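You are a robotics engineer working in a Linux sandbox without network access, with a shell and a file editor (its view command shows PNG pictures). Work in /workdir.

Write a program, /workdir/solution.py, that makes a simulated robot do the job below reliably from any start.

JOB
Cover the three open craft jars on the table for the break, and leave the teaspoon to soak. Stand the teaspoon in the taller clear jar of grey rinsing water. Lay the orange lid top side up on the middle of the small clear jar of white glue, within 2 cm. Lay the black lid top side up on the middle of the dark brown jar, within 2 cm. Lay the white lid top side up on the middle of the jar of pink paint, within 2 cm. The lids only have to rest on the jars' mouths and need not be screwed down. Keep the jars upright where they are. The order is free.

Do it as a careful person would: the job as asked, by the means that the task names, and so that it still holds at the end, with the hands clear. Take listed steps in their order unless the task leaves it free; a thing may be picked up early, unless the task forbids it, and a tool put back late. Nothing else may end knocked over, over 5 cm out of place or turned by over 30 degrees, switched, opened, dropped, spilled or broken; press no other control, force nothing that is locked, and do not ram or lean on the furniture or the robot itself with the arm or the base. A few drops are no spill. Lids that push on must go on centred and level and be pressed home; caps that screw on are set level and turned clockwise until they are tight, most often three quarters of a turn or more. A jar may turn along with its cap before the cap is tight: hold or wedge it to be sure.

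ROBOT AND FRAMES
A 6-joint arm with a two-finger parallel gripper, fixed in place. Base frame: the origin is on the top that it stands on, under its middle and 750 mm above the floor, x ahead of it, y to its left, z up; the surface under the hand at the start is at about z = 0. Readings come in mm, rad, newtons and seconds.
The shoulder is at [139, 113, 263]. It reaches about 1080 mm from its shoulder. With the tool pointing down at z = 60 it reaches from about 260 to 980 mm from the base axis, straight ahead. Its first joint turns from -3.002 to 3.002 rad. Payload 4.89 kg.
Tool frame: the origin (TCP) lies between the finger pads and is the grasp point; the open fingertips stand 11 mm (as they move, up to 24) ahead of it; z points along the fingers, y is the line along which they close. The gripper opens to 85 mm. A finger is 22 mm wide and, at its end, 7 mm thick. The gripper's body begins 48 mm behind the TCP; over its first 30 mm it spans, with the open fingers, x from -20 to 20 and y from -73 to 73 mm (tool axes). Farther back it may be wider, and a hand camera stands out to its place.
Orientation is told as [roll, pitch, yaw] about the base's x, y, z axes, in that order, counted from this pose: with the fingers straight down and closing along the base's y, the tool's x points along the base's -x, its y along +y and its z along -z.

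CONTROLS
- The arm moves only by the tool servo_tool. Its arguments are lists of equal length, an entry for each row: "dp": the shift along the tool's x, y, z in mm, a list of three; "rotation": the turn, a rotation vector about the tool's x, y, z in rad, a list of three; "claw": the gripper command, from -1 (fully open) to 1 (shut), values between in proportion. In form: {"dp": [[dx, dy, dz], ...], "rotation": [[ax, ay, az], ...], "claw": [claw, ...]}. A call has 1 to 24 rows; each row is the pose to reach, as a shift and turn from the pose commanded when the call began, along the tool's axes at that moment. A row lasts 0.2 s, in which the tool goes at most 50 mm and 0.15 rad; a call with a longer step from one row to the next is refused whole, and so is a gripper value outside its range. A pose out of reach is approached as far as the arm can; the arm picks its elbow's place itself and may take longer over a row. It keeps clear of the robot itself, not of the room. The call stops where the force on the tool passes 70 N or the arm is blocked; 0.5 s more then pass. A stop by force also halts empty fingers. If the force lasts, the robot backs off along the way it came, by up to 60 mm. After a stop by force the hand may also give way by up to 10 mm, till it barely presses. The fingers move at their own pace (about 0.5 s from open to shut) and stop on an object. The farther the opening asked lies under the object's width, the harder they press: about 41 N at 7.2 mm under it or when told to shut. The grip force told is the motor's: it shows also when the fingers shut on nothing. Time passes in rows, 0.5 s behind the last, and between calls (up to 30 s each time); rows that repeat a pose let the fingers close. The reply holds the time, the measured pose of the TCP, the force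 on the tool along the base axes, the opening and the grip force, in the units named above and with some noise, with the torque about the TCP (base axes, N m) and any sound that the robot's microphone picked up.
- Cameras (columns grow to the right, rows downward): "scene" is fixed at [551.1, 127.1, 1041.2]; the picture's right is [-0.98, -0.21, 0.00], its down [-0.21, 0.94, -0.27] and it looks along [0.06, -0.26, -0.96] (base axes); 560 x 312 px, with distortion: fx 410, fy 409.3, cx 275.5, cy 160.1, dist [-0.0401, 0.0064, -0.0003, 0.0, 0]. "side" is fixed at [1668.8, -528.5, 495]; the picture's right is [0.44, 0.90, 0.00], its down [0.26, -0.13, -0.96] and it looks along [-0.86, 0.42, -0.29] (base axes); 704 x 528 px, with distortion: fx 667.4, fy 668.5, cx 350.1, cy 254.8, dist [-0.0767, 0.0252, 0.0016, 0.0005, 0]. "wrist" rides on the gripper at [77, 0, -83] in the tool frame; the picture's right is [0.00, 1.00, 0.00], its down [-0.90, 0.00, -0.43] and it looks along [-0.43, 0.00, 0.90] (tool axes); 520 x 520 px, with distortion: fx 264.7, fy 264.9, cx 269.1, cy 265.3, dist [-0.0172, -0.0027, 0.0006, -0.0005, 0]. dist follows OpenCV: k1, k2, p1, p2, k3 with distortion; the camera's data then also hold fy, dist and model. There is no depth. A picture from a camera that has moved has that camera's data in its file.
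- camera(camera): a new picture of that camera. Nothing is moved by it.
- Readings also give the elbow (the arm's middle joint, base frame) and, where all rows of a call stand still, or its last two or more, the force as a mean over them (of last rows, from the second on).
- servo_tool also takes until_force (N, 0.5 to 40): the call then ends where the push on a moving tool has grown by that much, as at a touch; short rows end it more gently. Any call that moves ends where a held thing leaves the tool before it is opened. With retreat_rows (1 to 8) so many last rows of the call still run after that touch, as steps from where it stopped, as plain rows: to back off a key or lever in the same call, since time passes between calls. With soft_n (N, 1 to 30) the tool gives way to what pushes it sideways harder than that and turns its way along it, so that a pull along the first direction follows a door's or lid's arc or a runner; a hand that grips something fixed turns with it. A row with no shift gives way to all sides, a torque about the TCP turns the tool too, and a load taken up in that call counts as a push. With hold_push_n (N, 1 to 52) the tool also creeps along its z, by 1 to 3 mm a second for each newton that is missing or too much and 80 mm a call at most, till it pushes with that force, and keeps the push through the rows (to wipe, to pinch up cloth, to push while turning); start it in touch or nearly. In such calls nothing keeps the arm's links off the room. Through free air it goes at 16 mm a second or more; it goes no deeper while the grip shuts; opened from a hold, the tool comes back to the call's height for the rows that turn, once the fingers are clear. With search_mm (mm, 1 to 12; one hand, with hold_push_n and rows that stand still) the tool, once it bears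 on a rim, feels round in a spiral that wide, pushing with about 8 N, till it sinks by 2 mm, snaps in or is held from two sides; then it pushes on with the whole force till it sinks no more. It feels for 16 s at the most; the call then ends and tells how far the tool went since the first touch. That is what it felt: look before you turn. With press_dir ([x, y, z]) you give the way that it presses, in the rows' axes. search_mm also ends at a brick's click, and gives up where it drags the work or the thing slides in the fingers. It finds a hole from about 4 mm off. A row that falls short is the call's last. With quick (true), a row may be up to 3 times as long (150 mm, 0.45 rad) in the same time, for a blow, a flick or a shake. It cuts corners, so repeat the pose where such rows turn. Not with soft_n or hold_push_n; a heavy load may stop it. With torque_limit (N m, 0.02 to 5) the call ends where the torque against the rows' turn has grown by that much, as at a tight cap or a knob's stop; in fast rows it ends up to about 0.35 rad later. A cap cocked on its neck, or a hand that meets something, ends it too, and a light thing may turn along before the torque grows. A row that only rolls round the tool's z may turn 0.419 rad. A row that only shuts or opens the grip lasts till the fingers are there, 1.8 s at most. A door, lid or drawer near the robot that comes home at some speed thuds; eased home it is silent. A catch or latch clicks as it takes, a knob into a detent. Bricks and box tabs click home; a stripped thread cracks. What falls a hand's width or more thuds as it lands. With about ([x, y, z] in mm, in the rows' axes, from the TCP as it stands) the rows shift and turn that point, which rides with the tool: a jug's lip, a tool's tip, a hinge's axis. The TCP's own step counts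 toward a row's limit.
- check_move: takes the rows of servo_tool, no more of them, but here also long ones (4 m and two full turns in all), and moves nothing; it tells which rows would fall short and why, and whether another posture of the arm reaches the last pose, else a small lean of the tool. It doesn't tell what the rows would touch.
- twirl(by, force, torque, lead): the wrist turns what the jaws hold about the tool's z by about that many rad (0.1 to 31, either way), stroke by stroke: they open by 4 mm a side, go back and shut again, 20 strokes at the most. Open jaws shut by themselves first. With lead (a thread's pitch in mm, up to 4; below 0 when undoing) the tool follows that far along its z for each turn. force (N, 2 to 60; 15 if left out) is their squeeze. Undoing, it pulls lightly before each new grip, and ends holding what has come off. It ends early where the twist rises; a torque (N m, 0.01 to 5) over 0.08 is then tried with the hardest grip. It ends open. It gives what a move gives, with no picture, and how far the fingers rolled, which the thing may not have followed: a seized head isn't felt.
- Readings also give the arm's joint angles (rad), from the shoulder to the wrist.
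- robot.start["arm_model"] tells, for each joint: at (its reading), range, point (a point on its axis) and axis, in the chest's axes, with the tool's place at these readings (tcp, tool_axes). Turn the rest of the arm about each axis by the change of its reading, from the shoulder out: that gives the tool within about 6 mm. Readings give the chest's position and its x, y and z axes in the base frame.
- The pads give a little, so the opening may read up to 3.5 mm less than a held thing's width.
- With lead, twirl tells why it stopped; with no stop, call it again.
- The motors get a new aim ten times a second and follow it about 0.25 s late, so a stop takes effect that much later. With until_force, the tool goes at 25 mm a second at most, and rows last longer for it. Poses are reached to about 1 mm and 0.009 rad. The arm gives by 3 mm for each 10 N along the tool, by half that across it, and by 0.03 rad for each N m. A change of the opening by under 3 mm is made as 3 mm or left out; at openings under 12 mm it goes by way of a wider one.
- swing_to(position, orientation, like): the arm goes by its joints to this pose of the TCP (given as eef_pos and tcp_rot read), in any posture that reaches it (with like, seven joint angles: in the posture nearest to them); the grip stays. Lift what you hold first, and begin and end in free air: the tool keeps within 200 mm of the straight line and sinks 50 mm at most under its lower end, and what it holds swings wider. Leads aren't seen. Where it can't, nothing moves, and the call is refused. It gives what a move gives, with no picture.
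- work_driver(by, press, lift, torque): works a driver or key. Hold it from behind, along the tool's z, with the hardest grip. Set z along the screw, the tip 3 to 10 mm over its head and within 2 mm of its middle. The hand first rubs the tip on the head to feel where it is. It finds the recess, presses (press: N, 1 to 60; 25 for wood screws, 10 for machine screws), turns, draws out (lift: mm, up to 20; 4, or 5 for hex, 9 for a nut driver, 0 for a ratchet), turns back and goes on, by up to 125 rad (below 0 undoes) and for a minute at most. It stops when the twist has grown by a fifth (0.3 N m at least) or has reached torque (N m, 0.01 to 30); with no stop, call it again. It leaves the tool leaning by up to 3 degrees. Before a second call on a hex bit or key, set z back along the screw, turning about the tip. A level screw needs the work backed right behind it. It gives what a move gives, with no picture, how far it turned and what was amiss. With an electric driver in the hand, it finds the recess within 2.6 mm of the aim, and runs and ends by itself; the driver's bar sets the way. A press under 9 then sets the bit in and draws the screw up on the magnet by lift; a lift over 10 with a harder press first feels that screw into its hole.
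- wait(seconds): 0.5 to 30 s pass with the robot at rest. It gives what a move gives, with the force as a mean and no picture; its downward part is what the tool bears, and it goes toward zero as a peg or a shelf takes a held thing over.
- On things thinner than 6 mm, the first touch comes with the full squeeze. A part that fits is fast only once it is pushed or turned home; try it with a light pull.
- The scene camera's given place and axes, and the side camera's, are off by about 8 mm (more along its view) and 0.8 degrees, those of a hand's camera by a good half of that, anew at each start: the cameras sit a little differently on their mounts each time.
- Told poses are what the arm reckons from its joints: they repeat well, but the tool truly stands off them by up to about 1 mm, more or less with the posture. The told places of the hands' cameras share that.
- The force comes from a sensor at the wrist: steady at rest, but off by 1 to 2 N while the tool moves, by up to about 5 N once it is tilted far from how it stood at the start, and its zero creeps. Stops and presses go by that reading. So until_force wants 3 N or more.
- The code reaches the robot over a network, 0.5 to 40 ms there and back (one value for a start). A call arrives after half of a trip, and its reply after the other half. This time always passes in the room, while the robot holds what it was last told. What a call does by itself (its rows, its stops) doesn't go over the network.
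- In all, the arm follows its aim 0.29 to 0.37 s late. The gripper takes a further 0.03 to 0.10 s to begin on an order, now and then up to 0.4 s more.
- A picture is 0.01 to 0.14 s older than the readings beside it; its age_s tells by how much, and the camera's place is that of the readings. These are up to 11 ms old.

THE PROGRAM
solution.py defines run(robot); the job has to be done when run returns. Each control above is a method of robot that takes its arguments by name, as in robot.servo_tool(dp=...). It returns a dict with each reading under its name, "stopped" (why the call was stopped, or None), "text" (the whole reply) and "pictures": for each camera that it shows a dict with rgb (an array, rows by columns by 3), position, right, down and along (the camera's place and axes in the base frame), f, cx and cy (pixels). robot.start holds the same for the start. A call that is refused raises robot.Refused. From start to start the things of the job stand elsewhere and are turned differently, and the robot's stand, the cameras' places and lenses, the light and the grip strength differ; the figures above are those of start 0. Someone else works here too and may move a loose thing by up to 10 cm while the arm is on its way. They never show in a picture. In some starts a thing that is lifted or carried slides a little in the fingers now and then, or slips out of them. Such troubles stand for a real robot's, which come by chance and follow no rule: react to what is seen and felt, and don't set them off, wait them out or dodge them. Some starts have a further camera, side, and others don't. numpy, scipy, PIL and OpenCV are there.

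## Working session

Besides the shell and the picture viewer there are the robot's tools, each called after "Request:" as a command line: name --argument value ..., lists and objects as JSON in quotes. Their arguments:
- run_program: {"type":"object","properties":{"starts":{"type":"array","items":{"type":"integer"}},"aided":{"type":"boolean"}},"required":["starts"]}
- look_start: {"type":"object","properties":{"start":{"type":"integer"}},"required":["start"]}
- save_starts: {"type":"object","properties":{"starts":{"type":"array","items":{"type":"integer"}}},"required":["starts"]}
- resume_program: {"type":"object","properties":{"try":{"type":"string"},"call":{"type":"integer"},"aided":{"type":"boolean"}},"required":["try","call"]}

Start 0 reads:
t: 0.0
eef_pos: [445.9, -106.4, 306.6]
tcp_rot: [0.0, 0.004, 0.001]
wrist_force: [0.0, 0.0, 0.0]
wrist_torque: [0.0, 0.0, 0.0]
grip_width: 85.1
grasp_force: 0.0
joint angles: [-0.609, -0.22, 0.0, 2.126, 1.904, 1.573, -0.611]
elbow: [-12.0, 59.0, 677.8]
chest position: [0.1, 0.0, 263.0]
chest axes: [[1.0, 0.0004, 0.0], [-0.0004, 1.0, 0.0], [0.0, 0.0, 1.0]]
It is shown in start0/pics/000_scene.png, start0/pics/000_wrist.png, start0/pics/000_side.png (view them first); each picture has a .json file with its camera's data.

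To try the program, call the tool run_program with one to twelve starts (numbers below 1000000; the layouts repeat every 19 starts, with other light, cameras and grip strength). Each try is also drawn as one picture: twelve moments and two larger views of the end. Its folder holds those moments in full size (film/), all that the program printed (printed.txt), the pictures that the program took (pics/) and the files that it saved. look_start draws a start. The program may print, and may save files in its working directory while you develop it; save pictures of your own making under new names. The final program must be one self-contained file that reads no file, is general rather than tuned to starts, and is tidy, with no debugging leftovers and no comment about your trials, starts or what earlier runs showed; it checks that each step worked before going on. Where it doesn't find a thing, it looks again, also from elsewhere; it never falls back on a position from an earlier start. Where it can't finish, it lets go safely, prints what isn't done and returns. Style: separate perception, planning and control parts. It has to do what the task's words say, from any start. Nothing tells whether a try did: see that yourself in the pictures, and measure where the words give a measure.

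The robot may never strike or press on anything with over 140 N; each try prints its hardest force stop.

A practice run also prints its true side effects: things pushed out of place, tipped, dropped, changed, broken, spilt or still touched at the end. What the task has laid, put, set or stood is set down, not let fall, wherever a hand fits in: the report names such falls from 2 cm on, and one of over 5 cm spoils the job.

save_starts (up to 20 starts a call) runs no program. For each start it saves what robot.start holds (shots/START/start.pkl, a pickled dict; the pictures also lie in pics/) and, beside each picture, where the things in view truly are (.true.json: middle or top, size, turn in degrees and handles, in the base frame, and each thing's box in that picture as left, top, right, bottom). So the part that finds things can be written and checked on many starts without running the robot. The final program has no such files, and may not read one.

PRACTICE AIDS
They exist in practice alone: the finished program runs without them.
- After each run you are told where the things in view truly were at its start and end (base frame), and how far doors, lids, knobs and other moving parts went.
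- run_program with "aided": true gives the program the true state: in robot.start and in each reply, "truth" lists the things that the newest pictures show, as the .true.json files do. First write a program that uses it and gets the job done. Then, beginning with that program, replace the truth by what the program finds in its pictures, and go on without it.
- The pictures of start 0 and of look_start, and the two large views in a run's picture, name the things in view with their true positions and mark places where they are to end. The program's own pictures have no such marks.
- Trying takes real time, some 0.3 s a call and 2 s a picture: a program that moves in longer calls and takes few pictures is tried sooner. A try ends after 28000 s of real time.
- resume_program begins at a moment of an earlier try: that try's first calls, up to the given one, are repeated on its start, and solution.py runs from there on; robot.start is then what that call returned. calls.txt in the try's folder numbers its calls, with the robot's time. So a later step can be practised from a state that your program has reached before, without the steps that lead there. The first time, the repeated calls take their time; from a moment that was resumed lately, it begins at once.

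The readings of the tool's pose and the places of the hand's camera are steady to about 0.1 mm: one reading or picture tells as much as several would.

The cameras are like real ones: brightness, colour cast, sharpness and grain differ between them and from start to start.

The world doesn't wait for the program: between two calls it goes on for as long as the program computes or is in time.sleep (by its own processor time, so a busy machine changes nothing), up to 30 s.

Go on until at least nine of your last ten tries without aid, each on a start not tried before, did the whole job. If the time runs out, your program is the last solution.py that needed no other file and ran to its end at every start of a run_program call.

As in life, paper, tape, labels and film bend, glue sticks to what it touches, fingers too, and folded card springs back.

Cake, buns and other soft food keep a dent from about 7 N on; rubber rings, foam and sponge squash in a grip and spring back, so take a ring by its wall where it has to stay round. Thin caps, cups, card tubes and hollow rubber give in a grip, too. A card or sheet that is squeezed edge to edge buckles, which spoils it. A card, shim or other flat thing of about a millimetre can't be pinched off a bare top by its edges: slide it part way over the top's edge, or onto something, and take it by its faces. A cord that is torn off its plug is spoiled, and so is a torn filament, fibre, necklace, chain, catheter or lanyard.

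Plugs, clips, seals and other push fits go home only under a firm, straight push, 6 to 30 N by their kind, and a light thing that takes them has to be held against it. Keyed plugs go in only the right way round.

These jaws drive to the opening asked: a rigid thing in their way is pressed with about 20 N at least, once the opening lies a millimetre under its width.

```bash
cd /workdir; ls -laR . | head -50; cat start0/pics/*.json; nproc; free -g; python3 -c "import numpy, scipy, cv2, PIL; print(numpy.__version__, scipy.__version__, cv2.__version__, PIL.__version__)"; python3 --version; pip list 2>/dev/null
```

```text
.:
total 16
drwxr-xr-x  4 agent agent 4096 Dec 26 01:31 .
drwxr-xr-x 22 root  root  4096 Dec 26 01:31 ..
drwxr-xr-x  2 agent agent 4096 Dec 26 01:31 pics
drwxr-xr-x  3 agent agent 4096 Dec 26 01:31 start0

./pics:
total 8
drwxr-xr-x 2 agent agent 4096 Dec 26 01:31 .
drwxr-xr-x 4 agent agent 4096 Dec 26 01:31 ..

./start0:
total 12
drwxr-xr-x 3 agent agent 4096 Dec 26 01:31 .
drwxr-xr-x 4 agent agent 4096 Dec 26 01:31 ..
drwxr-xr-x 2 agent agent 4096 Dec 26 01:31 pics

./start0/pics:
total 1292
drwxr-xr-x 2 agent agent   4096 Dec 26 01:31 .
drwxr-xr-x 3 agent agent   4096 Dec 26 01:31 ..
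-rw-r--r-- 1 agent agent    272 Jan  1  1970 000_scene.json
-rw-r--r-- 1 agent agent 294191 Jan  1  1970 000_scene.png
-rw-r--r-- 1 agent agent    272 Jan  1  1970 000_side.json
-rw-r--r-- 1 agent agent 568038 Jan  1  1970 000_side.png
-rw-r--r-- 1 agent agent    271 Jan  1  1970 000_wrist.json
-rw-r--r-- 1 agent agent 436537 Jan  1  1970 000_wrist.png
{"position": [551.1, 127.1, 1041.2], "right": [-0.9766, -0.2149, 0.0], "down": [-0.207, 0.9408, -0.2684], "along": [0.0577, -0.2622, -0.9633], "f": 410.0, "cx": 275.5, "cy": 160.1, "fy": 409.3, "dist": [-0.0401, 0.0064, -0.0003, 0.0, 0], "model": "radial", "age_s": 0.074}{"position": [1668.8, -528.5, 495.0], "right": [0.4376, 0.8992, 0.0], "down": [0.2589, -0.126, -0.9576], "along": [-0.8611, 0.4191, -0.288], "f": 667.4, "cx": 350.1, "cy": 254.8, "fy": 668.5, "dist": [-0.0767, 0.0252, 0.0016, 0.0005, 0], "model": "radial", "age_s": 0.071}{"position": [369.0, -105.6, 390.3], "right": [-0.0026, 1.0, 0.0001], "down": [0.903, 0.0023, 0.4295], "along": [0.4295, 0.0011, -0.903], "f": 264.7, "cx": 269.1, "cy": 265.3, "fy": 264.9, "dist": [-0.0172, -0.0027, 0.0006, -0.0005, 0], "model": "radial", "age_s": 0.073}2
               total        used        free      shared  buff/cache   available
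Mem:               3           0           3           0           0           3
Swap:              0           0           0
2.3.5 1.16.1 4.12.0 12.3.0
Python 3.13.15
```

View /workdir/start0/pics/000_scene.png

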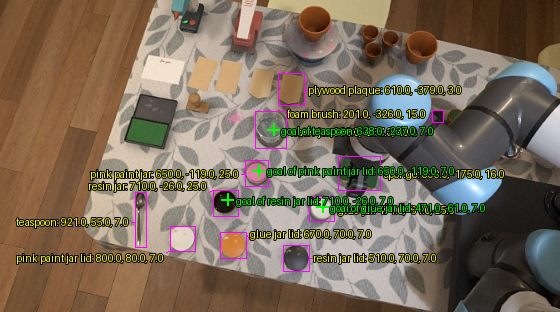

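View /workdir/start0/pics/000_wrist.png

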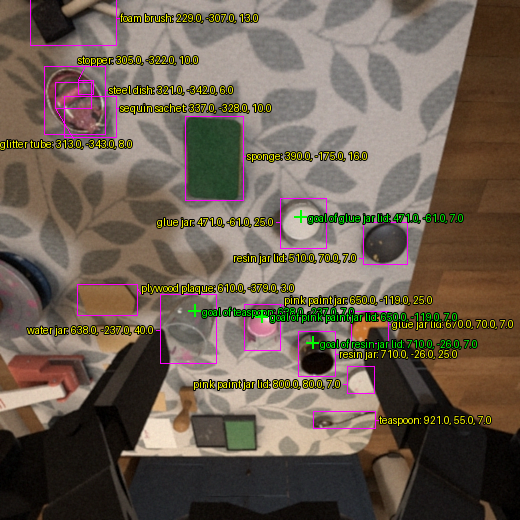

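View /workdir/start0/pics/000_side.png

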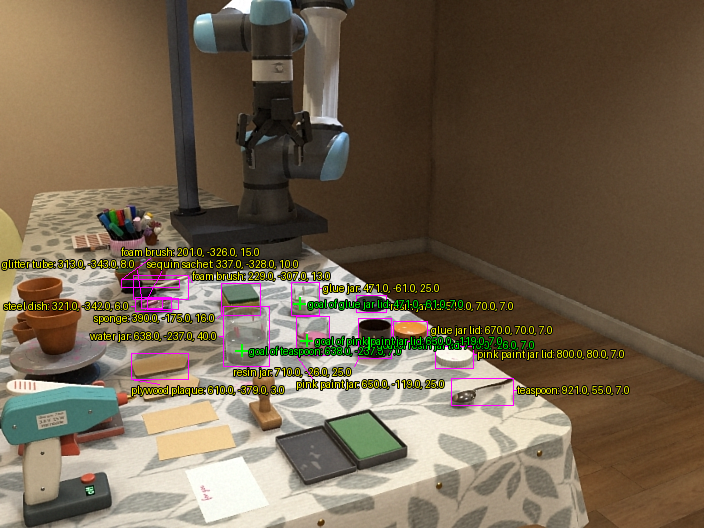

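Request:
save_starts --starts '[0,1,2,3,4,5,6,7,8,9,10,11,12,13,14,15,16,17,18]'

```text
shots/0: start.pkl, pics/000_scene.true.json, pics/000_wrist.true.json, pics/000_side.true.json
shots/1: start.pkl, pics/000_scene.true.json, pics/000_wrist.true.json, pics/000_side.true.json
shots/2: start.pkl, pics/000_scene.true.json, pics/000_wrist.true.json, pics/000_side.true.json
shots/3: start.pkl, pics/000_scene.true.json, pics/000_wrist.true.json, pics/000_side.true.json
shots/4: start.pkl, pics/000_scene.true.json, pics/000_wrist.true.json, pics/000_side.true.json
shots/5: start.pkl, pics/000_scene.true.json, pics/000_wrist.true.json, pics/000_side.true.json
shots/6: start.pkl, pics/000_scene.true.json, pics/000_wrist.true.json, pics/000_side.true.json
shots/7: start.pkl, pics/000_scene.true.json, pics/000_wrist.true.json, pics/000_side.true.json
shots/8: start.pkl, pics/000_scene.true.json, pics/000_wrist.true.json, pics/000_side.true.json
shots/9: start.pkl, pics/000_scene.true.json, pics/000_wrist.true.json, pics/000_side.true.json
shots/10: start.pkl, pics/000_scene.true.json, pics/000_wrist.true.json, pics/000_side.true.json
shots/11: start.pkl, pics/000_scene.true.json, pics/000_wrist.true.json, pics/000_side.true.json
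shots/12: start.pkl, pics/000_scene.true.json, pics/000_wrist.true.json, pics/000_side.true.json
shots/13: start.pkl, pics/000_scene.true.json, pics/000_wrist.true.json, pics/000_side.true.json
shots/14: start.pkl, pics/000_scene.true.json, pics/000_wrist.true.json, pics/000_side.true.json
shots/15: start.pkl, pics/000_scene.true.json, pics/000_wrist.true.json, pics/000_side.true.json
shots/16: start.pkl, pics/000_scene.true.json, pics/000_wrist.true.json, pics/000_side.true.json
shots/17: start.pkl, pics/000_scene.true.json, pics/000_wrist.true.json, pics/000_side.true.json
shots/18: start.pkl, pics/000_scene.true.json, pics/000_wrist.true.json, pics/000_side.true.json
```

```bash
cd /workdir; ls -R shots/0; cat shots/0/pics/000_scene.true.json; echo; python3 -c "
import pickle
d=pickle.load(open('shots/0/start.pkl','rb'))
for k,v in d.items():
    if k=='pictures':
        for c,p in v.items():
            print(c,{a:(b if a!='rgb' else b.shape) for a,b in p.items()})
    else: print(k,repr(v))
"
```

```text
shots/0:
pics
start.pkl

shots/0/pics:
000_scene.json
000_scene.png
000_scene.true.json
000_side.json
000_side.png
000_side.true.json
000_wrist.json
000_wrist.png
000_wrist.true.json
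{"time_s": 0.0, "things": [{"name": "teaspoon", "centre": [921.0, 55.0, 7.0], "size": [140.0, 29.0, 14.0], "yaw": -77.0, "tilt": 0, "foot_top_z": [0.0, 14.0], "handles": [[916.0, 74.0, 7.0]], "box": [135, 192, 146, 247]}, {"name": "water jar", "centre": [638.0, -237.0, 40.0], "size": [74.0, 74.0, 80.0], "yaw": -169.0, "tilt": 0, "foot_top_z": [0.0, 80.0], "box": [255, 111, 286, 148]}, {"name": "glue jar lid", "centre": [670.0, 70.0, 7.0], "size": [63.0, 63.0, 14.0], "yaw": 90.0, "tilt": 0, "foot_top_z": [0.0, 14.0], "box": [220, 232, 246, 258]}, {"name": "glue jar", "centre": [471.0, -61.0, 25.0], "size": [58.0, 58.0, 50.0], "yaw": 20.0, "tilt": 0, "foot_top_z": [0.0, 50.0], "box": [309, 196, 334, 221]}, {"name": "resin jar lid", "centre": [510.0, 70.0, 7.0], "size": [63.0, 63.0, 14.0], "yaw": 90.0, "tilt": 0, "foot_top_z": [0.0, 14.0], "box": [283, 245, 309, 271]}, {"name": "resin jar", "centre": [710.0, -26.0, 25.0], "size": [58.0, 58.0, 50.0], "yaw": -23.0, "tilt": 0, "foot_top_z": [0.0, 50.0], "box": [213, 190, 238, 216]}, {"name": "pink paint jar lid", "centre": [800.0, 80.0, 7.0], "size": [63.0, 63.0, 14.0], "yaw": 90.0, "tilt": 0, "foot_top_z": [0.0, 14.0], "box": [170, 226, 195, 251]}, {"name": "pink paint jar", "centre": [650.0, -119.0, 25.0], "size": [58.0, 58.0, 50.0], "yaw": 18.0, "tilt": 0, "foot_top_z": [0.0, 50.0], "box": [245, 160, 268, 186]}, {"name": "sponge", "centre": [390.0, -175.0, 16.0], "corners": [[343.0, -201.0, 3.0], [432.0, -209.0, 3.0], [437.0, -149.0, 3.0], [348.0, -141.0, 17.0]], "top_z": 32.0, "box": [338, 156, 380, 190]}, {"name": "sequin sachet", "centre": [337.0, -328.0, 10.0], "size": [78.0, 43.0, 11.0], "yaw": 87.0, "tilt": 5, "foot_top_z": [0.0, 20.0]}, {"name": "stopper", "centre": [305.0, -322.0, 10.0], "size": [14.0, 14.0, 2.0], "yaw":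 -147.0, "tilt": 87, "foot_top_z": [1.0, 18.0]}, {"name": "steel dish", "centre": [321.0, -342.0, 6.0], "size": [71.0, 70.0, 11.0], "yaw": 90.0, "tilt": 0, "foot_top_z": [0.0, 11.0]}, {"name": "glitter tube", "centre": [313.0, -343.0, 8.0], "size": [12.0, 12.0, 44.0], "yaw": -147.0, "tilt": 87, "foot_top_z": [0.0, 17.0]}, {"name": "foam brush", "centre": [229.0, -307.0, 13.0], "size": [128.0, 28.0, 12.0], "yaw": 106.0, "tilt": 7, "foot_top_z": [-1.0, 27.0]}, {"name": "plywood plaque", "centre": [610.0, -379.0, 3.0], "size": [92.0, 60.0, 6.0], "yaw": 90.0, "tilt": 0, "foot_top_z": [0.0, 6.0], "box": [278, 73, 304, 105]}, {"name": "foam brush", "centre": [201.0, -326.0, 15.0], "size": [128.0, 25.0, 12.0], "yaw": 94.0, "tilt": 9, "foot_top_z": [-2.0, 32.0], "box": [432, 110, 443, 122]}]}
stopped None
text 't: 0.0\neef_pos: [445.9, -106.4, 306.6]\ntcp_rot: [0.0, 0.004, 0.001]\nwrist_force: [0.0, 0.0, 0.0]\nwrist_torque: [0.0, 0.0, 0.0]\ngrip_width: 85.1\ngrasp_force: 0.0\njoint angles: [-0.609, -0.22, 0.0, 2.126, 1.904, 1.573, -0.611]\nelbow: [-12.0, 59.0, 677.8]\nchest position: [0.1, 0.0, 263.0]\nchest axes: [[1.0, 0.0004, 0.0], [-0.0004, 1.0, 0.0], [0.0, 0.0, 1.0]]'
t 0.0
eef_pos [445.9, -106.4, 306.6]
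tcp_rot [0.0, 0.004, 0.001]
wrist_force [0.0, 0.0, 0.0]
wrist_torque [0.0, 0.0, 0.0]
grip_width 85.1
grasp_force 0.0
joint angles [-0.609, -0.22, 0.0, 2.126, 1.904, 1.573, -0.611]
elbow [-12.0, 59.0, 677.8]
chest position [0.1, 0.0, 263.0]
chest axes [[1.0, 0.0004, 0.0], [-0.0004, 1.0, 0.0], [0.0, 0.0, 1.0]]
scene {'position': array([ 551.1,  127.1, 1041.2]), 'right': array([-0.9766, -0.2149,  0.    ]), 'down': array([-0.207 ,  0.9408, -0.2684]), 'along': array([ 0.0577, -0.2622, -0.9633]), 'f': 410.0, 'cx': 275.5, 'cy': 160.1, 'fy': 409.3, 'dist': array([-0.0401,  0.0064, -0.0003,  0.    ,  0.    ]), 'model': 'radial', 'age_s': 0.074, 'rgb': (312, 560, 3)}
wrist {'position': array([ 369. , -105.6,  390.3]), 'right': array([-2.6e-03,  1.0e+00,  1.0e-04]), 'down': array([0.903 , 0.0023, 0.4295]), 'along': array([ 0.4295,  0.0011, -0.903 ]), 'f': 264.7, 'cx': 269.1, 'cy': 265.3, 'fy': 264.9, 'dist': array([-0.0172, -0.0027,  0.0006, -0.0005,  0.    ]), 'model': 'radial', 'age_s': 0.073, 'rgb': (520, 520, 3)}
side {'position': array([1668.8, -528.5,  495. ]), 'right': array([0.4376, 0.8992, 0.    ]), 'down': array([ 0.2589, -0.126 , -0.9576]), 'along': array([-0.8611,  0.4191, -0.288 ]), 'f': 667.4, 'cx': 350.1, 'cy': 254.8, 'fy': 668.5, 'dist': array([-0.0767,  0.0252,  0.0016,  0.0005,  0.    ]), 'model': 'radial', 'age_s': 0.071, 'rgb': (528, 704, 3)}
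arm_model {'at': [-0.60982, -0.21939, 0.0, 2.12564, 1.90433, 1.57272, -0.61174], 'range': [[-2.96706, 2.96706], [-1.65806, 1.95477], [0.0, 0.0], [0.03491, 2.86234], [-1.15192, 4.76475], [-2.96706, 2.96706], [-3.05433, 3.05433]], 'point': [[60.0, 0.0, 0.0], [139.0, 113.1, 0.0], [139.0, 113.1, 0.0], [-11.8, 58.7, 414.9], [291.6, -153.3, 285.8], [364.4, -49.2, 285.8], [446.1, -106.5, 185.6]], 'axis': [[0.0, 0.0, 1.0], [0.5728, 0.8197, 0.0], [0.0, 0.0, 0.0], [0.5728, 0.8197, 0.0], [-0.5728, -0.8197, 0.0], [-0.8197, 0.5728, 0.0019], [-0.0026, -0.0005, -1.0]], 'slides': [False, False, False, False, False, False, False], 'tcp': [445.7, -106.6, 43.6], 'tool_axes': [[-1.0, -0.0018, 0.0026], [-0.0018, 1.0, -0.0005], [-0.0026, -0.0005, -1.0]]}
```

```bash
cd /workdir; cat > summ.py <<'E'
import json,pickle,glob,sys
for s in map(int,sys.argv[1:]):
    d=pickle.load(open(f'shots/{s}/start.pkl','rb'))
    print('== start',s,d['eef_pos'],d['tcp_rot'],list(d['pictures']), [ (p['rgb'].shape,p['position'].tolist(),p['f']) for p in d['pictures'].values()], d['chest position'], d['joint angles'])
    T={}
    for f in glob.glob(f'shots/{s}/pics/*.true.json'):
        for t in json.load(open(f))['things']:
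            T[t['name']]=t
    for n in sorted(T):
        t=T[n]
        if 'jar' in n or 'spoon' in n: print('   ',n,t['centre'],t.get('size'),t.get('yaw'),t.get('tilt'),t.get('handles',''))
    print('    other:',[(n,T[n]['centre']) for n in T if not('jar' in n or 'spoon' in n)])
E
python3 summ.py $(seq 0 18)
```

```text
== start 0 [445.9, -106.4, 306.6] [0.0, 0.004, 0.001] ['scene', 'wrist', 'side'] [((312, 560, 3), [551.1, 127.1, 1041.2], 410.0), ((520, 520, 3), [369.0, -105.6, 390.3], 264.7), ((528, 704, 3), [1668.8, -528.5, 495.0], 667.4)] [0.1, 0.0, 263.0] [-0.609, -0.22, 0.0, 2.126, 1.904, 1.573, -0.611]
    glue jar [471.0, -61.0, 25.0] [58.0, 58.0, 50.0] 20.0 0 
    glue jar lid [670.0, 70.0, 7.0] [63.0, 63.0, 14.0] 90.0 0 
    pink paint jar [650.0, -119.0, 25.0] [58.0, 58.0, 50.0] 18.0 0 
    pink paint jar lid [800.0, 80.0, 7.0] [63.0, 63.0, 14.0] 90.0 0 
    resin jar [710.0, -26.0, 25.0] [58.0, 58.0, 50.0] -23.0 0 
    resin jar lid [510.0, 70.0, 7.0] [63.0, 63.0, 14.0] 90.0 0 
    teaspoon [921.0, 55.0, 7.0] [140.0, 29.0, 14.0] -77.0 0 [[916.0, 74.0, 7.0]]
    water jar [638.0, -237.0, 40.0] [74.0, 74.0, 80.0] -169.0 0 
    other: [('sponge', [390.0, -175.0, 16.0]), ('sequin sachet', [337.0, -328.0, 10.0]), ('stopper', [305.0, -322.0, 10.0]), ('steel dish', [321.0, -342.0, 6.0]), ('glitter tube', [313.0, -343.0, 8.0]), ('foam brush', [201.0, -326.0, 15.0]), ('plywood plaque', [610.0, -379.0, 3.0])]
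== start 1 [558.1, 20.7, 397.4] [0.002, -0.002, -0.002] ['scene', 'wrist', 'side'] [((312, 560, 3), [930.4, -85.0, 1083.1], 271.9), ((520, 520, 3), [480.9, 21.5, 480.7], 264.7), ((528, 704, 3), [1440.9, -1037.0, 488.7], 667.4)] [-0.1, 0.2, 263.0] [-0.232, -0.021, 0.0, 1.717, 1.696, 1.569, -0.23]
    glue jar [415.0, 16.0, 25.0] [58.0, 58.0, 50.0] -171.0 0 
    glue jar lid [670.0, 70.0, 7.0] [63.0, 63.0, 14.0] 90.0 0 
    pink paint jar [524.0, -40.0, 25.0] [58.0, 58.0, 50.0] -130.0 0 
    pink paint jar lid [800.0, 80.0, 7.0] [63.0, 63.0, 14.0] 90.0 0 
    resin jar [823.0, -49.0, 25.0] [58.0, 58.0, 50.0] 119.0 0 
    resin jar lid [510.0, 70.0, 7.0] [63.0, 63.0, 14.0] 90.0 0 
    teaspoon [974.0, 33.0, 7.0] [140.0, 29.0, 14.0] -13.0 0 [[955.0, 38.0, 7.0]]
    water jar [531.0, -276.0, 40.0] [74.0, 74.0, 80.0] -74.0 0 
    other: []
== start 2 [436.8, -234.5, 292.2] [0.0, 0.0, 0.0] ['scene', 'wrist', 'side'] [((312, 560, 3), [687.8, -114.8, 1121.0], 254.1), ((520, 520, 3), [360.2, -234.0, 375.4], 264.7), ((528, 704, 3), [1257.9, 939.1, 489.9], 667.4)] [-0.1, 0.0, 263.0] [-0.864, -0.089, 0.0, 2.059, 1.97, 1.571, -0.864]
    glue jar [507.0, -51.0, 25.0] [58.0, 58.0, 50.0] 24.0 0 
    glue jar lid [670.0, 70.0, 7.0] [63.0, 63.0, 14.0] 90.0 0 
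    pink paint jar [394.0, 42.0, 25.0] [58.0, 58.0, 50.0] -31.0 0 
    pink paint jar lid [800.0, 80.0, 7.0] [63.0, 63.0, 14.0] 90.0 0 
    resin jar [611.0, -69.0, 25.0] [58.0, 58.0, 50.0] -174.0 0 
    resin jar lid [510.0, 70.0, 7.0] [63.0, 63.0, 14.0] 90.0 0 
    teaspoon [971.0, -15.0, 7.0] [140.0, 29.0, 14.0] -59.0 0 [[961.0, 2.0, 7.0]]
    water jar [505.0, -266.0, 40.0] [74.0, 74.0, 80.0] 177.0 0 
    other: [('sponge', [390.0, -175.0, 16.0]), ('sequin sachet', [337.0, -328.0, 10.0]), ('stopper', [305.0, -322.0, 10.0]), ('glitter tube', [313.0, -344.0, 8.0]), ('steel dish', [321.0, -342.0, 6.0]), ('foam brush', [201.0, -326.0, 15.0]), ('plywood plaque', [610.0, -379.0, 3.0])]
== start 3 [371.1, -235.3, 364.0] [0.0, 0.0, 0.0] ['scene', 'wrist', 'side'] [((312, 560, 3), [423.8, -578.6, 1085.7], 306.5), ((520, 520, 3), [293.9, -235.0, 447.1], 264.7), ((528, 704, 3), [1092.8, -754.6, 535.6], 552.5)] [0.0, 0.0, 262.7] [-0.998, -0.286, 0.0, 2.023, 1.737, 1.571, -0.998]
    glue jar [287.0, -400.0, 25.0] [58.0, 58.0, 50.0] 0.0 0 
    glue jar lid [523.0, -424.0, 7.0] [63.0, 63.0, 14.0] 45.0 0 
    pink paint jar [220.0, -271.0, 25.0] [58.0, 58.0, 50.0] -34.0 0 
    pink paint jar lid [622.0, -509.0, 7.0] [63.0, 63.0, 14.0] 45.0 0 
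    resin jar [469.0, -487.0, 25.0] [58.0, 58.0, 50.0] -128.0 0 
    resin jar lid [410.0, -311.0, 7.0] [63.0, 63.0, 14.0] 45.0 0 
    teaspoon [644.0, -622.0, 7.0] [140.0, 29.0, 14.0] -155.0 0 [[662.0, -613.0, 7.0]]
    water jar [351.0, -561.0, 40.0] [74.0, 74.0, 80.0] -148.0 0 
    other: [('sponge', [152.0, -400.0, 16.0])]
== start 4 [470.0, 208.8, 309.7] [0.0, 0.0, 0.0] ['scene', 'wrist', 'side'] [((312, 560, 3), [651.6, -80.7, 1111.1], 342.8), ((520, 520, 3), [392.1, 208.5, 393.0], 264.7), ((528, 704, 3), [583.7, -884.9, 523.5], 593.0)] [0.1, 0.0, 263.0] [0.176, -0.065, 0.0, 1.988, 1.923, 1.571, 0.175]
    glue jar [372.0, 68.0, 25.0] [58.0, 58.0, 50.0] -33.0 0 
    glue jar lid [670.0, 70.0, 7.0] [63.0, 63.0, 14.0] 90.0 0 
    pink paint jar [624.0, -55.0, 25.0] [58.0, 58.0, 50.0] 46.0 0 
    pink paint jar lid [800.0, 80.0, 7.0] [63.0, 63.0, 14.0] 90.0 0 
    resin jar [853.0, -87.0, 25.0] [58.0, 58.0, 50.0] 107.0 0 
    resin jar lid [510.0, 70.0, 7.0] [63.0, 63.0, 14.0] 90.0 0 
    teaspoon [940.0, -47.0, 7.0] [140.0, 29.0, 14.0] -84.0 0 [[938.0, -28.0, 7.0]]
    water jar [694.0, -222.0, 40.0] [74.0, 74.0, 80.0] 32.0 0 
    other: []
== start 5 [471.1, 178.4, 398.4] [0.0, 0.0, 0.0] ['scene', 'wrist', 'side'] [((312, 560, 3), [676.8, 30.5, 1140.9], 410.0), ((520, 520, 3), [393.6, 178.8, 481.6], 264.7), ((528, 704, 3), [1006.4, 790.4, 375.4], 583.6)] [0.1, 0.1, 263.2] [0.106, -0.147, 0.0, 1.827, 1.681, 1.571, 0.106]
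    glue jar [366.0, 25.0, 25.0] [58.0, 58.0, 50.0] -107.0 0 
    glue jar lid [670.0, 70.0, 7.0] [63.0, 63.0, 14.0] 90.0 0 
    pink paint jar [539.0, -21.0, 25.0] [58.0, 58.0, 50.0] 39.0 0 
    pink paint jar lid [800.0, 80.0, 7.0] [63.0, 63.0, 14.0] 90.0 0 
    resin jar [693.0, -84.0, 25.0] [58.0, 58.0, 50.0] 89.0 0 
    resin jar lid [510.0, 70.0, 7.0] [63.0, 63.0, 14.0] 90.0 0 
    teaspoon [958.0, -55.0, 7.0] [140.0, 29.0, 14.0] -37.0 0 [[942.0, -43.0, 7.0]]
    water jar [792.0, -189.0, 40.0] [74.0, 74.0, 80.0] 3.0 0 
    other: []
== start 6 [474.7, 254.3, 328.2] [0.0, 0.002, 0.0] ['scene', 'wrist', 'side'] [((312, 560, 3), [470.2, 49.4, 1057.1], 306.4), ((520, 520, 3), [398.6, 253.6, 411.9], 264.7), ((528, 704, 3), [728.2, 784.7, 451.6], 609.0)] [0.1, 0.2, 262.9] [0.271, -0.014, 0.0, 1.888, 1.873, 1.571, 0.271]
    glue jar [457.0, -19.0, 25.0] [58.0, 58.0, 50.0] 144.0 0 
    glue jar lid [620.0, 70.0, 7.0] [63.0, 63.0, 14.0] 90.0 0 
    pink paint jar [545.0, -95.0, 25.0] [58.0, 58.0, 50.0] -177.0 0 
    pink paint jar lid [750.0, 80.0, 7.0] [63.0, 63.0, 14.0] 90.0 0 
    resin jar [760.0, -91.0, 25.0] [58.0, 58.0, 50.0] -160.0 0 
    resin jar lid [460.0, 70.0, 7.0] [63.0, 63.0, 14.0] 90.0 0 
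    teaspoon [917.0, 65.0, 7.0] [140.0, 29.0, 14.0] -76.0 0 [[912.0, 84.0, 7.0]]
    water jar [634.0, -266.0, 40.0] [74.0, 74.0, 80.0] 89.0 0 
    other: []
== start 7 [141.5, -541.0, 345.3] [0.0, 0.0, 0.0] ['scene', 'wrist', 'side'] [((312, 560, 3), [450.8, -452.7, 1163.0], 289.0), ((520, 520, 3), [63.9, -541.4, 428.7], 264.7), ((528, 704, 3), [914.4, -1107.3, 591.9], 543.9)] [0.0, -0.0, 263.0] [-1.669, 0.12, 0.0, 1.703, 1.822, 1.571, -1.669]
    glue jar [310.0, -328.0, 25.0] [58.0, 58.0, 50.0] 29.0 0 
    glue jar lid [488.0, -389.0, 7.0] [63.0, 63.0, 14.0] 45.0 0 
    pink paint jar [236.0, -239.0, 25.0] [58.0, 58.0, 50.0] 150.0 0 
    pink paint jar lid [587.0, -474.0, 7.0] [63.0, 63.0, 14.0] 45.0 0 
    resin jar [545.0, -607.0, 25.0] [58.0, 58.0, 50.0] 108.0 0 
    resin jar lid [375.0, -276.0, 7.0] [63.0, 63.0, 14.0] 45.0 0 
    teaspoon [721.0, -608.0, 7.0] [140.0, 29.0, 14.0] 131.0 0 [[734.0, -623.0, 7.0]]
    water jar [368.0, -561.0, 40.0] [74.0, 74.0, 80.0] -36.0 0 
    other: [('big clay pot', [-4.0, -753.0, 86.0]), ('plywood plaque', [188.0, -724.0, 3.0]), ('sponge', [117.0, -364.0, 16.0]), ('sequin sachet', [-29.0, -435.0, 10.0]), ('wheel plate', [-4.0, -753.0, 44.0]), ('steel dish', [-50.0, -433.0, 6.0]), ('glitter tube', [-57.0, -429.0, 8.0])]
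== start 8 [562.8, -314.4, 291.5] [0.0, 0.0, 0.0] ['scene', 'wrist', 'side'] [((312, 560, 3), [203.6, -713.8, 1043.2], 410.0), ((520, 520, 3), [486.6, -314.8, 375.1], 264.7), ((528, 704, 3), [31.8, -1211.3, 422.4], 642.7)] [0.1, -0.1, 263.0] [-0.787, 0.265, 0.0, 1.669, 1.934, 1.571, -0.787]
    glue jar [267.0, -257.0, 25.0] [58.0, 58.0, 50.0] 105.0 0 
    glue jar lid [523.0, -424.0, 7.0] [63.0, 63.0, 14.0] 45.0 0 
    pink paint jar [371.0, -405.0, 25.0] [58.0, 58.0, 50.0] 71.0 0 
    pink paint jar lid [622.0, -509.0, 7.0] [63.0, 63.0, 14.0] 45.0 0 
    resin jar [426.0, -529.0, 25.0] [58.0, 58.0, 50.0] 144.0 0 
    resin jar lid [410.0, -311.0, 7.0] [63.0, 63.0, 14.0] 45.0 0 
    teaspoon [566.0, -677.0, 7.0] [140.0, 29.0, 14.0] 162.0 0 [[585.0, -682.0, 7.0]]
    water jar [320.0, -569.0, 40.0] [74.0, 74.0, 80.0] 147.0 0 
    other: []
== start 9 [500.8, -198.2, 384.1] [0.0, 0.0, 0.002] ['scene', 'wrist', 'side'] [((312, 560, 3), [699.4, -220.7, 1058.9], 347.8), ((520, 520, 3), [424.8, -198.1, 467.5], 264.7), ((528, 704, 3), [1145.0, 915.1, 639.3], 667.4)] [-0.1, 0.0, 263.0] [-0.703, -0.054, 0.0, 1.782, 1.728, 1.571, -0.705]
    glue jar [560.0, -23.0, 25.0] [58.0, 58.0, 50.0] -120.0 0 
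    glue jar lid [670.0, 70.0, 7.0] [63.0, 63.0, 14.0] 90.0 0 
    pink paint jar [659.0, -30.0, 25.0] [58.0, 58.0, 50.0] -158.0 0 
    pink paint jar lid [800.0, 80.0, 7.0] [63.0, 63.0, 14.0] 90.0 0 
    resin jar [806.0, 0.0, 25.0] [58.0, 58.0, 50.0] 2.0 0 
    resin jar lid [510.0, 70.0, 7.0] [63.0, 63.0, 14.0] 90.0 0 
    teaspoon [933.0, -63.0, 7.0] [140.0, 29.0, 14.0] -38.0 0 [[918.0, -51.0, 7.0]]
    water jar [520.0, -255.0, 40.0] [74.0, 74.0, 80.0] -22.0 0 
    other: [('sponge', [390.0, -175.0, 16.0]), ('sequin sachet', [337.0, -328.0, 10.0]), ('plywood plaque', [610.0, -379.0, 3.0]), ('stopper', [305.0, -322.0, 10.0]), ('steel dish', [321.0, -342.0, 6.0]), ('glitter tube', [313.0, -343.0, 8.0])]
== start 10 [584.8, 75.7, 387.6] [0.0, -0.002, 0.0] ['scene', 'wrist', 'side'] [((312, 560, 3), [659.2, -297.6, 1056.3], 410.0), ((520, 520, 3), [508.4, 74.9, 471.0], 264.7), ((528, 704, 3), [135.0, 719.1, 398.6], 630.3)] [-0.2, -0.1, 263.1] [-0.113, 0.059, 0.0, 1.66, 1.721, 1.571, -0.113]
    glue jar [419.0, 37.0, 25.0] [58.0, 58.0, 50.0] -93.0 0 
    glue jar lid [670.0, 70.0, 7.0] [63.0, 63.0, 14.0] 90.0 0 
    pink paint jar [530.0, -29.0, 25.0] [58.0, 58.0, 50.0] 76.0 0 
    pink paint jar lid [800.0, 80.0, 7.0] [63.0, 63.0, 14.0] 90.0 0 
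    resin jar [689.0, -33.0, 25.0] [58.0, 58.0, 50.0] -55.0 0 
    resin jar lid [510.0, 70.0, 7.0] [63.0, 63.0, 14.0] 90.0 0 
    teaspoon [918.0, 68.0, 7.0] [140.0, 29.0, 14.0] -139.0 0 [[933.0, 81.0, 7.0]]
    water jar [849.0, -150.0, 40.0] [74.0, 74.0, 80.0] 97.0 0 
    other: []
== start 11 [-29.6, 446.6, 327.0] [0.0, 0.0, -0.003] ['scene', 'wrist', 'side'] [((312, 560, 3), [-81.7, 764.8, 1135.4], 321.2), ((520, 520, 3), [-106.8, 446.6, 410.4], 264.7), ((528, 704, 3), [360.1, 1361.4, 425.8], 564.5)] [0.1, 0.0, 263.2] [1.471, -0.091, 0.0, 1.965, 1.874, 1.571, 1.473]
    glue jar [-89.0, 177.0, 25.0] [58.0, 58.0, 50.0] 149.0 0 
    glue jar lid [-70.0, 620.0, 7.0] [63.0, 63.0, 14.0] 180.0 0 
    pink paint jar [81.0, 604.0, 25.0] [58.0, 58.0, 50.0] -113.0 0 
    pink paint jar lid [-80.0, 750.0, 7.0] [63.0, 63.0, 14.0] 180.0 0 
    resin jar [43.0, 827.0, 25.0] [58.0, 58.0, 50.0] 87.0 0 
    resin jar lid [-70.0, 460.0, 7.0] [63.0, 63.0, 14.0] 180.0 0 
    teaspoon [-4.0, 941.0, 7.0] [140.0, 29.0, 14.0] 178.0 0 [[16.0, 940.0, 7.0]]
    water jar [195.0, 625.0, 40.0] [74.0, 74.0, 80.0] -32.0 0 
    other: [('sponge', [175.0, 340.0, 16.0])]
== start 12 [260.5, -546.9, 394.8] [0.0, 0.0, 0.0] ['scene', 'wrist', 'side'] [((312, 560, 3), [462.4, -605.1, 1104.9], 403.8), ((520, 520, 3), [183.0, -546.8, 478.0], 264.7), ((528, 704, 3), [1067.6, 125.0, 343.9], 667.4)] [0.1, 0.1, 262.9] [-1.45, 0.183, 0.0, 1.501, 1.684, 1.571, -1.45]
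    glue jar [265.0, -204.0, 25.0] [58.0, 58.0, 50.0] -36.0 0 
    glue jar lid [488.0, -389.0, 7.0] [63.0, 63.0, 14.0] 45.0 0 
    pink paint jar [354.0, -462.0, 25.0] [58.0, 58.0, 50.0] 83.0 0 
    pink paint jar lid [587.0, -474.0, 7.0] [63.0, 63.0, 14.0] 45.0 0 
    resin jar [467.0, -588.0, 25.0] [58.0, 58.0, 50.0] 111.0 0 
    resin jar lid [375.0, -276.0, 7.0] [63.0, 63.0, 14.0] 45.0 0 
    teaspoon [677.0, -599.0, 7.0] [140.0, 29.0, 14.0] -84.0 0 [[674.0, -580.0, 7.0]]
    water jar [254.0, -516.0, 40.0] [74.0, 74.0, 80.0] -17.0 0 
    other: [('plywood plaque', [188.0, -724.0, 3.0]), ('rubber stamp', [371.0, -760.0, 39.0]), ('sponge', [117.0, -364.0, 16.0])]
== start 13 [495.6, -271.8, 377.6] [0.0, 0.0, 0.0] ['scene', 'wrist', 'side'] [((312, 560, 3), [743.4, 102.8, 1056.4], 387.1), ((520, 520, 3), [418.8, -272.2, 460.9], 264.7), ((528, 704, 3), [1237.5, 927.2, 421.3], 667.4)] [0.2, -0.0, 263.0] [-0.822, 0.023, 0.0, 1.724, 1.745, 1.571, -0.82]
    glue jar [379.0, 78.0, 25.0] [58.0, 58.0, 50.0] 107.0 0 
    glue jar lid [620.0, 70.0, 7.0] [63.0, 63.0, 14.0] 90.0 0 
    pink paint jar [551.0, -27.0, 25.0] [58.0, 58.0, 50.0] 124.0 0 
    pink paint jar lid [750.0, 80.0, 7.0] [63.0, 63.0, 14.0] 90.0 0 
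    resin jar [925.0, -84.0, 25.0] [58.0, 58.0, 50.0] -110.0 0 
    resin jar lid [460.0, 70.0, 7.0] [63.0, 63.0, 14.0] 90.0 0 
    teaspoon [826.0, -134.0, 7.0] [140.0, 29.0, 14.0] 84.0 0 [[824.0, -153.0, 7.0]]
    water jar [523.0, -165.0, 40.0] [74.0, 74.0, 80.0] -72.0 0 
    other: [('big clay pot', [530.0, -535.0, 86.0]), ('plywood plaque', [645.0, -379.0, 3.0]), ('sponge', [340.0, -175.0, 16.0]), ('wheel plate', [530.0, -535.0, 44.0]), ('sequin sachet', [287.0, -328.0, 10.0]), ('steel dish', [271.0, -342.0, 6.0]), ('glitter tube', [263.0, -344.0, 8.0])]
== start 14 [501.1, -29.2, 393.6] [0.0, 0.0, 0.002] ['scene', 'wrist', 'side'] [((312, 560, 3), [549.2, 130.3, 1086.2], 410.0), ((520, 520, 3), [425.0, -28.8, 476.8], 264.7), ((528, 704, 3), [1361.4, 32.5, 494.6], 565.3)] [0.1, -0.0, 263.0] [-0.375, -0.161, 0.0, 1.852, 1.691, 1.571, -0.375]
    glue jar [326.0, -85.0, 25.0] [58.0, 58.0, 50.0] -9.0 0 
    glue jar lid [670.0, 70.0, 7.0] [63.0, 63.0, 14.0] 90.0 0 
    pink paint jar [400.0, 85.0, 25.0] [58.0, 58.0, 50.0] -174.0 0 
    pink paint jar lid [800.0, 80.0, 7.0] [63.0, 63.0, 14.0] 90.0 0 
    resin jar [915.0, -87.0, 25.0] [58.0, 58.0, 50.0] 96.0 0 
    resin jar lid [510.0, 70.0, 7.0] [63.0, 63.0, 14.0] 90.0 0 
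    teaspoon [720.0, -29.0, 7.0] [140.0, 29.0, 14.0] -38.0 0 [[705.0, -17.0, 7.0]]
    water jar [751.0, -249.0, 40.0] [74.0, 74.0, 80.0] -178.0 0 
    other: [('sponge', [390.0, -175.0, 16.0])]
== start 15 [393.9, 307.4, 337.1] [0.001, -0.002, 0.002] ['scene', 'wrist', 'side'] [((312, 560, 3), [539.8, -145.3, 1174.4], 363.0), ((520, 520, 3), [316.0, 307.3, 420.5], 264.7), ((528, 704, 3), [1036.6, -762.3, 430.5], 564.0)] [0.0, 0.0, 263.0] [0.443, -0.103, 0.0, 1.95, 1.848, 1.569, 0.443]
    glue jar [221.0, -102.0, 25.0] [58.0, 58.0, 50.0] -20.0 0 
    glue jar lid [670.0, 70.0, 7.0] [63.0, 63.0, 14.0] 90.0 0 
    pink paint jar [542.0, -105.0, 25.0] [58.0, 58.0, 50.0] 123.0 0 
    pink paint jar lid [800.0, 80.0, 7.0] [63.0, 63.0, 14.0] 90.0 0 
    resin jar [674.0, -23.0, 25.0] [58.0, 58.0, 50.0] -72.0 0 
    resin jar lid [510.0, 70.0, 7.0] [63.0, 63.0, 14.0] 90.0 0 
    teaspoon [922.0, 68.0, 7.0] [140.0, 29.0, 14.0] 133.0 0 [[935.0, 54.0, 7.0]]
    water jar [549.0, -242.0, 40.0] [74.0, 74.0, 80.0] -167.0 0 
    other: []
== start 16 [84.4, -596.9, 340.8] [0.0, 0.0, -0.001] ['scene', 'wrist', 'side'] [((312, 560, 3), [417.3, -343.8, 1163.8], 410.0), ((520, 520, 3), [7.4, -597.3, 424.1], 264.7), ((528, 704, 3), [1058.8, 91.5, 464.3], 615.7)] [0.0, 0.1, 262.8] [-1.756, 0.241, 0.0, 1.569, 1.81, 1.571, -1.756]
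    glue jar [226.0, -227.0, 25.0] [58.0, 58.0, 50.0] 97.0 0 
    glue jar lid [523.0, -424.0, 7.0] [63.0, 63.0, 14.0] 45.0 0 
    pink paint jar [406.0, -455.0, 25.0] [58.0, 58.0, 50.0] -56.0 0 
    pink paint jar lid [622.0, -509.0, 7.0] [63.0, 63.0, 14.0] 45.0 0 
    resin jar [509.0, -546.0, 25.0] [58.0, 58.0, 50.0] -85.0 0 
    resin jar lid [410.0, -311.0, 7.0] [63.0, 63.0, 14.0] 45.0 0 
    teaspoon [742.0, -639.0, 7.0] [140.0, 29.0, 14.0] -103.0 0 [[747.0, -620.0, 7.0]]
    water jar [172.0, -549.0, 40.0] [74.0, 74.0, 80.0] 143.0 0 
    other: [('big clay pot', [32.0, -788.0, 86.0]), ('wheel plate', [32.0, -788.0, 44.0]), ('plywood plaque', [163.0, -699.0, 3.0]), ('sequin sachet', [7.0, -470.0, 10.0]), ('empty mini pot', [-89.0, -661.0, 20.0]), ('glitter tube', [-22.0, -464.0, 8.0]), ('steel dish', [-15.0, -469.0, 6.0]), ('stopper', [-12.0, -444.0, 10.0])]
== start 17 [169.3, -578.4, 315.9] [0.0, 0.0, 0.0] ['scene', 'wrist', 'side'] [((312, 560, 3), [310.4, -628.1, 1066.4], 324.2), ((520, 520, 3), [92.6, -578.6, 398.8], 264.7), ((528, 704, 3), [742.2, -1111.4, 414.8], 541.4)] [-0.2, -0.2, 263.0] [-1.613, 0.236, 0.0, 1.642, 1.878, 1.571, -1.614]
    glue jar [181.0, -250.0, 25.0] [58.0, 58.0, 50.0] -73.0 0 
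    glue jar lid [523.0, -424.0, 7.0] [63.0, 63.0, 14.0] 45.0 0 
    pink paint jar [373.0, -429.0, 25.0] [58.0, 58.0, 50.0] -76.0 0 
    pink paint jar lid [622.0, -509.0, 7.0] [63.0, 63.0, 14.0] 45.0 0 
    resin jar [465.0, -576.0, 25.0] [58.0, 58.0, 50.0] -47.0 0 
    resin jar lid [410.0, -311.0, 7.0] [63.0, 63.0, 14.0] 45.0 0 
    teaspoon [547.0, -639.0, 7.0] [140.0, 29.0, 14.0] 56.0 0 [[536.0, -655.0, 7.0]]
    water jar [399.0, -676.0, 40.0] [74.0, 74.0, 80.0] 60.0 0 
    other: [('plywood plaque', [223.0, -760.0, 3.0]), ('big clay pot', [32.0, -788.0, 86.0]), ('sponge', [152.0, -400.0, 16.0]), ('sequin sachet', [7.0, -470.0, 10.0]), ('wheel plate', [32.0, -788.0, 44.0]), ('steel dish', [-15.0, -469.0, 6.0]), ('glitter tube', [-22.0, -464.0, 8.0])]
== start 18 [449.4, 165.8, 377.9] [0.002, -0.002, 0.0] ['scene', 'wrist', 'side'] [((312, 560, 3), [624.5, -196.7, 1116.5], 410.0), ((520, 520, 3), [372.8, 165.1, 461.3], 264.7), ((528, 704, 3), [1025.5, -788.1, 483.7], 600.9)] [0.1, 0.1, 263.2] [0.08, -0.204, 0.0, 1.927, 1.724, 1.571, 0.08]
    glue jar [332.0, 67.0, 25.0] [58.0, 58.0, 50.0] -104.0 0 
    glue jar lid [670.0, 70.0, 7.0] [63.0, 63.0, 14.0] 90.0 0 
    pink paint jar [557.0, -22.0, 25.0] [58.0, 58.0, 50.0] 105.0 0 
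    pink paint jar lid [800.0, 80.0, 7.0] [63.0, 63.0, 14.0] 90.0 0 
    resin jar [937.0, 73.0, 25.0] [58.0, 58.0, 50.0] 73.0 0 
    resin jar lid [510.0, 70.0, 7.0] [63.0, 63.0, 14.0] 90.0 0 
    teaspoon [781.0, -86.0, 7.0] [140.0, 29.0, 14.0] 135.0 0 [[795.0, -100.0, 7.0]]
    water jar [530.0, -237.0, 40.0] [74.0, 74.0, 80.0] 142.0 0 
    other: []
```

```bash
cd /workdir; mkdir -p view; cat > mosaic.py <<'E'
import pickle,sys,cv2,numpy as np
def mos(starts,cam,cols,scale,out):
    ims=[]
    for s in starts:
        d=pickle.load(open(f'shots/{s}/start.pkl','rb'))
        if cam not in d['pictures']: continue
        im=d['pictures'][cam]['rgb'][:,:,::-1].copy()
        im=cv2.resize(im,None,fx=scale,fy=scale,interpolation=cv2.INTER_CUBIC)
        cv2.putText(im,str(s),(5,20),0,0.7,(0,255,255),2)
        ims.append(im)
    while len(ims)%cols: ims.append(np.zeros_like(ims[0]))
    cv2.imwrite(out,np.vstack([np.hstack(ims[i:i+cols]) for i in range(0,len(ims),cols)]))
if __name__=='__main__':
    mos(range(0,9),'scene',3,1.15,'view/scene_a.png')
    mos(range(9,19),'scene',3,1.15,'view/scene_b.png')
    mos(range(0,6),'wrist',3,1.15,'view/wrist_a.png')
    mos(range(6,12),'wrist',3,1.15,'view/wrist_b.png')
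    mos(range(0,6),'side',3,0.9,'view/side_a.png')
E
python3 mosaic.py
```

```text
(no output)
```

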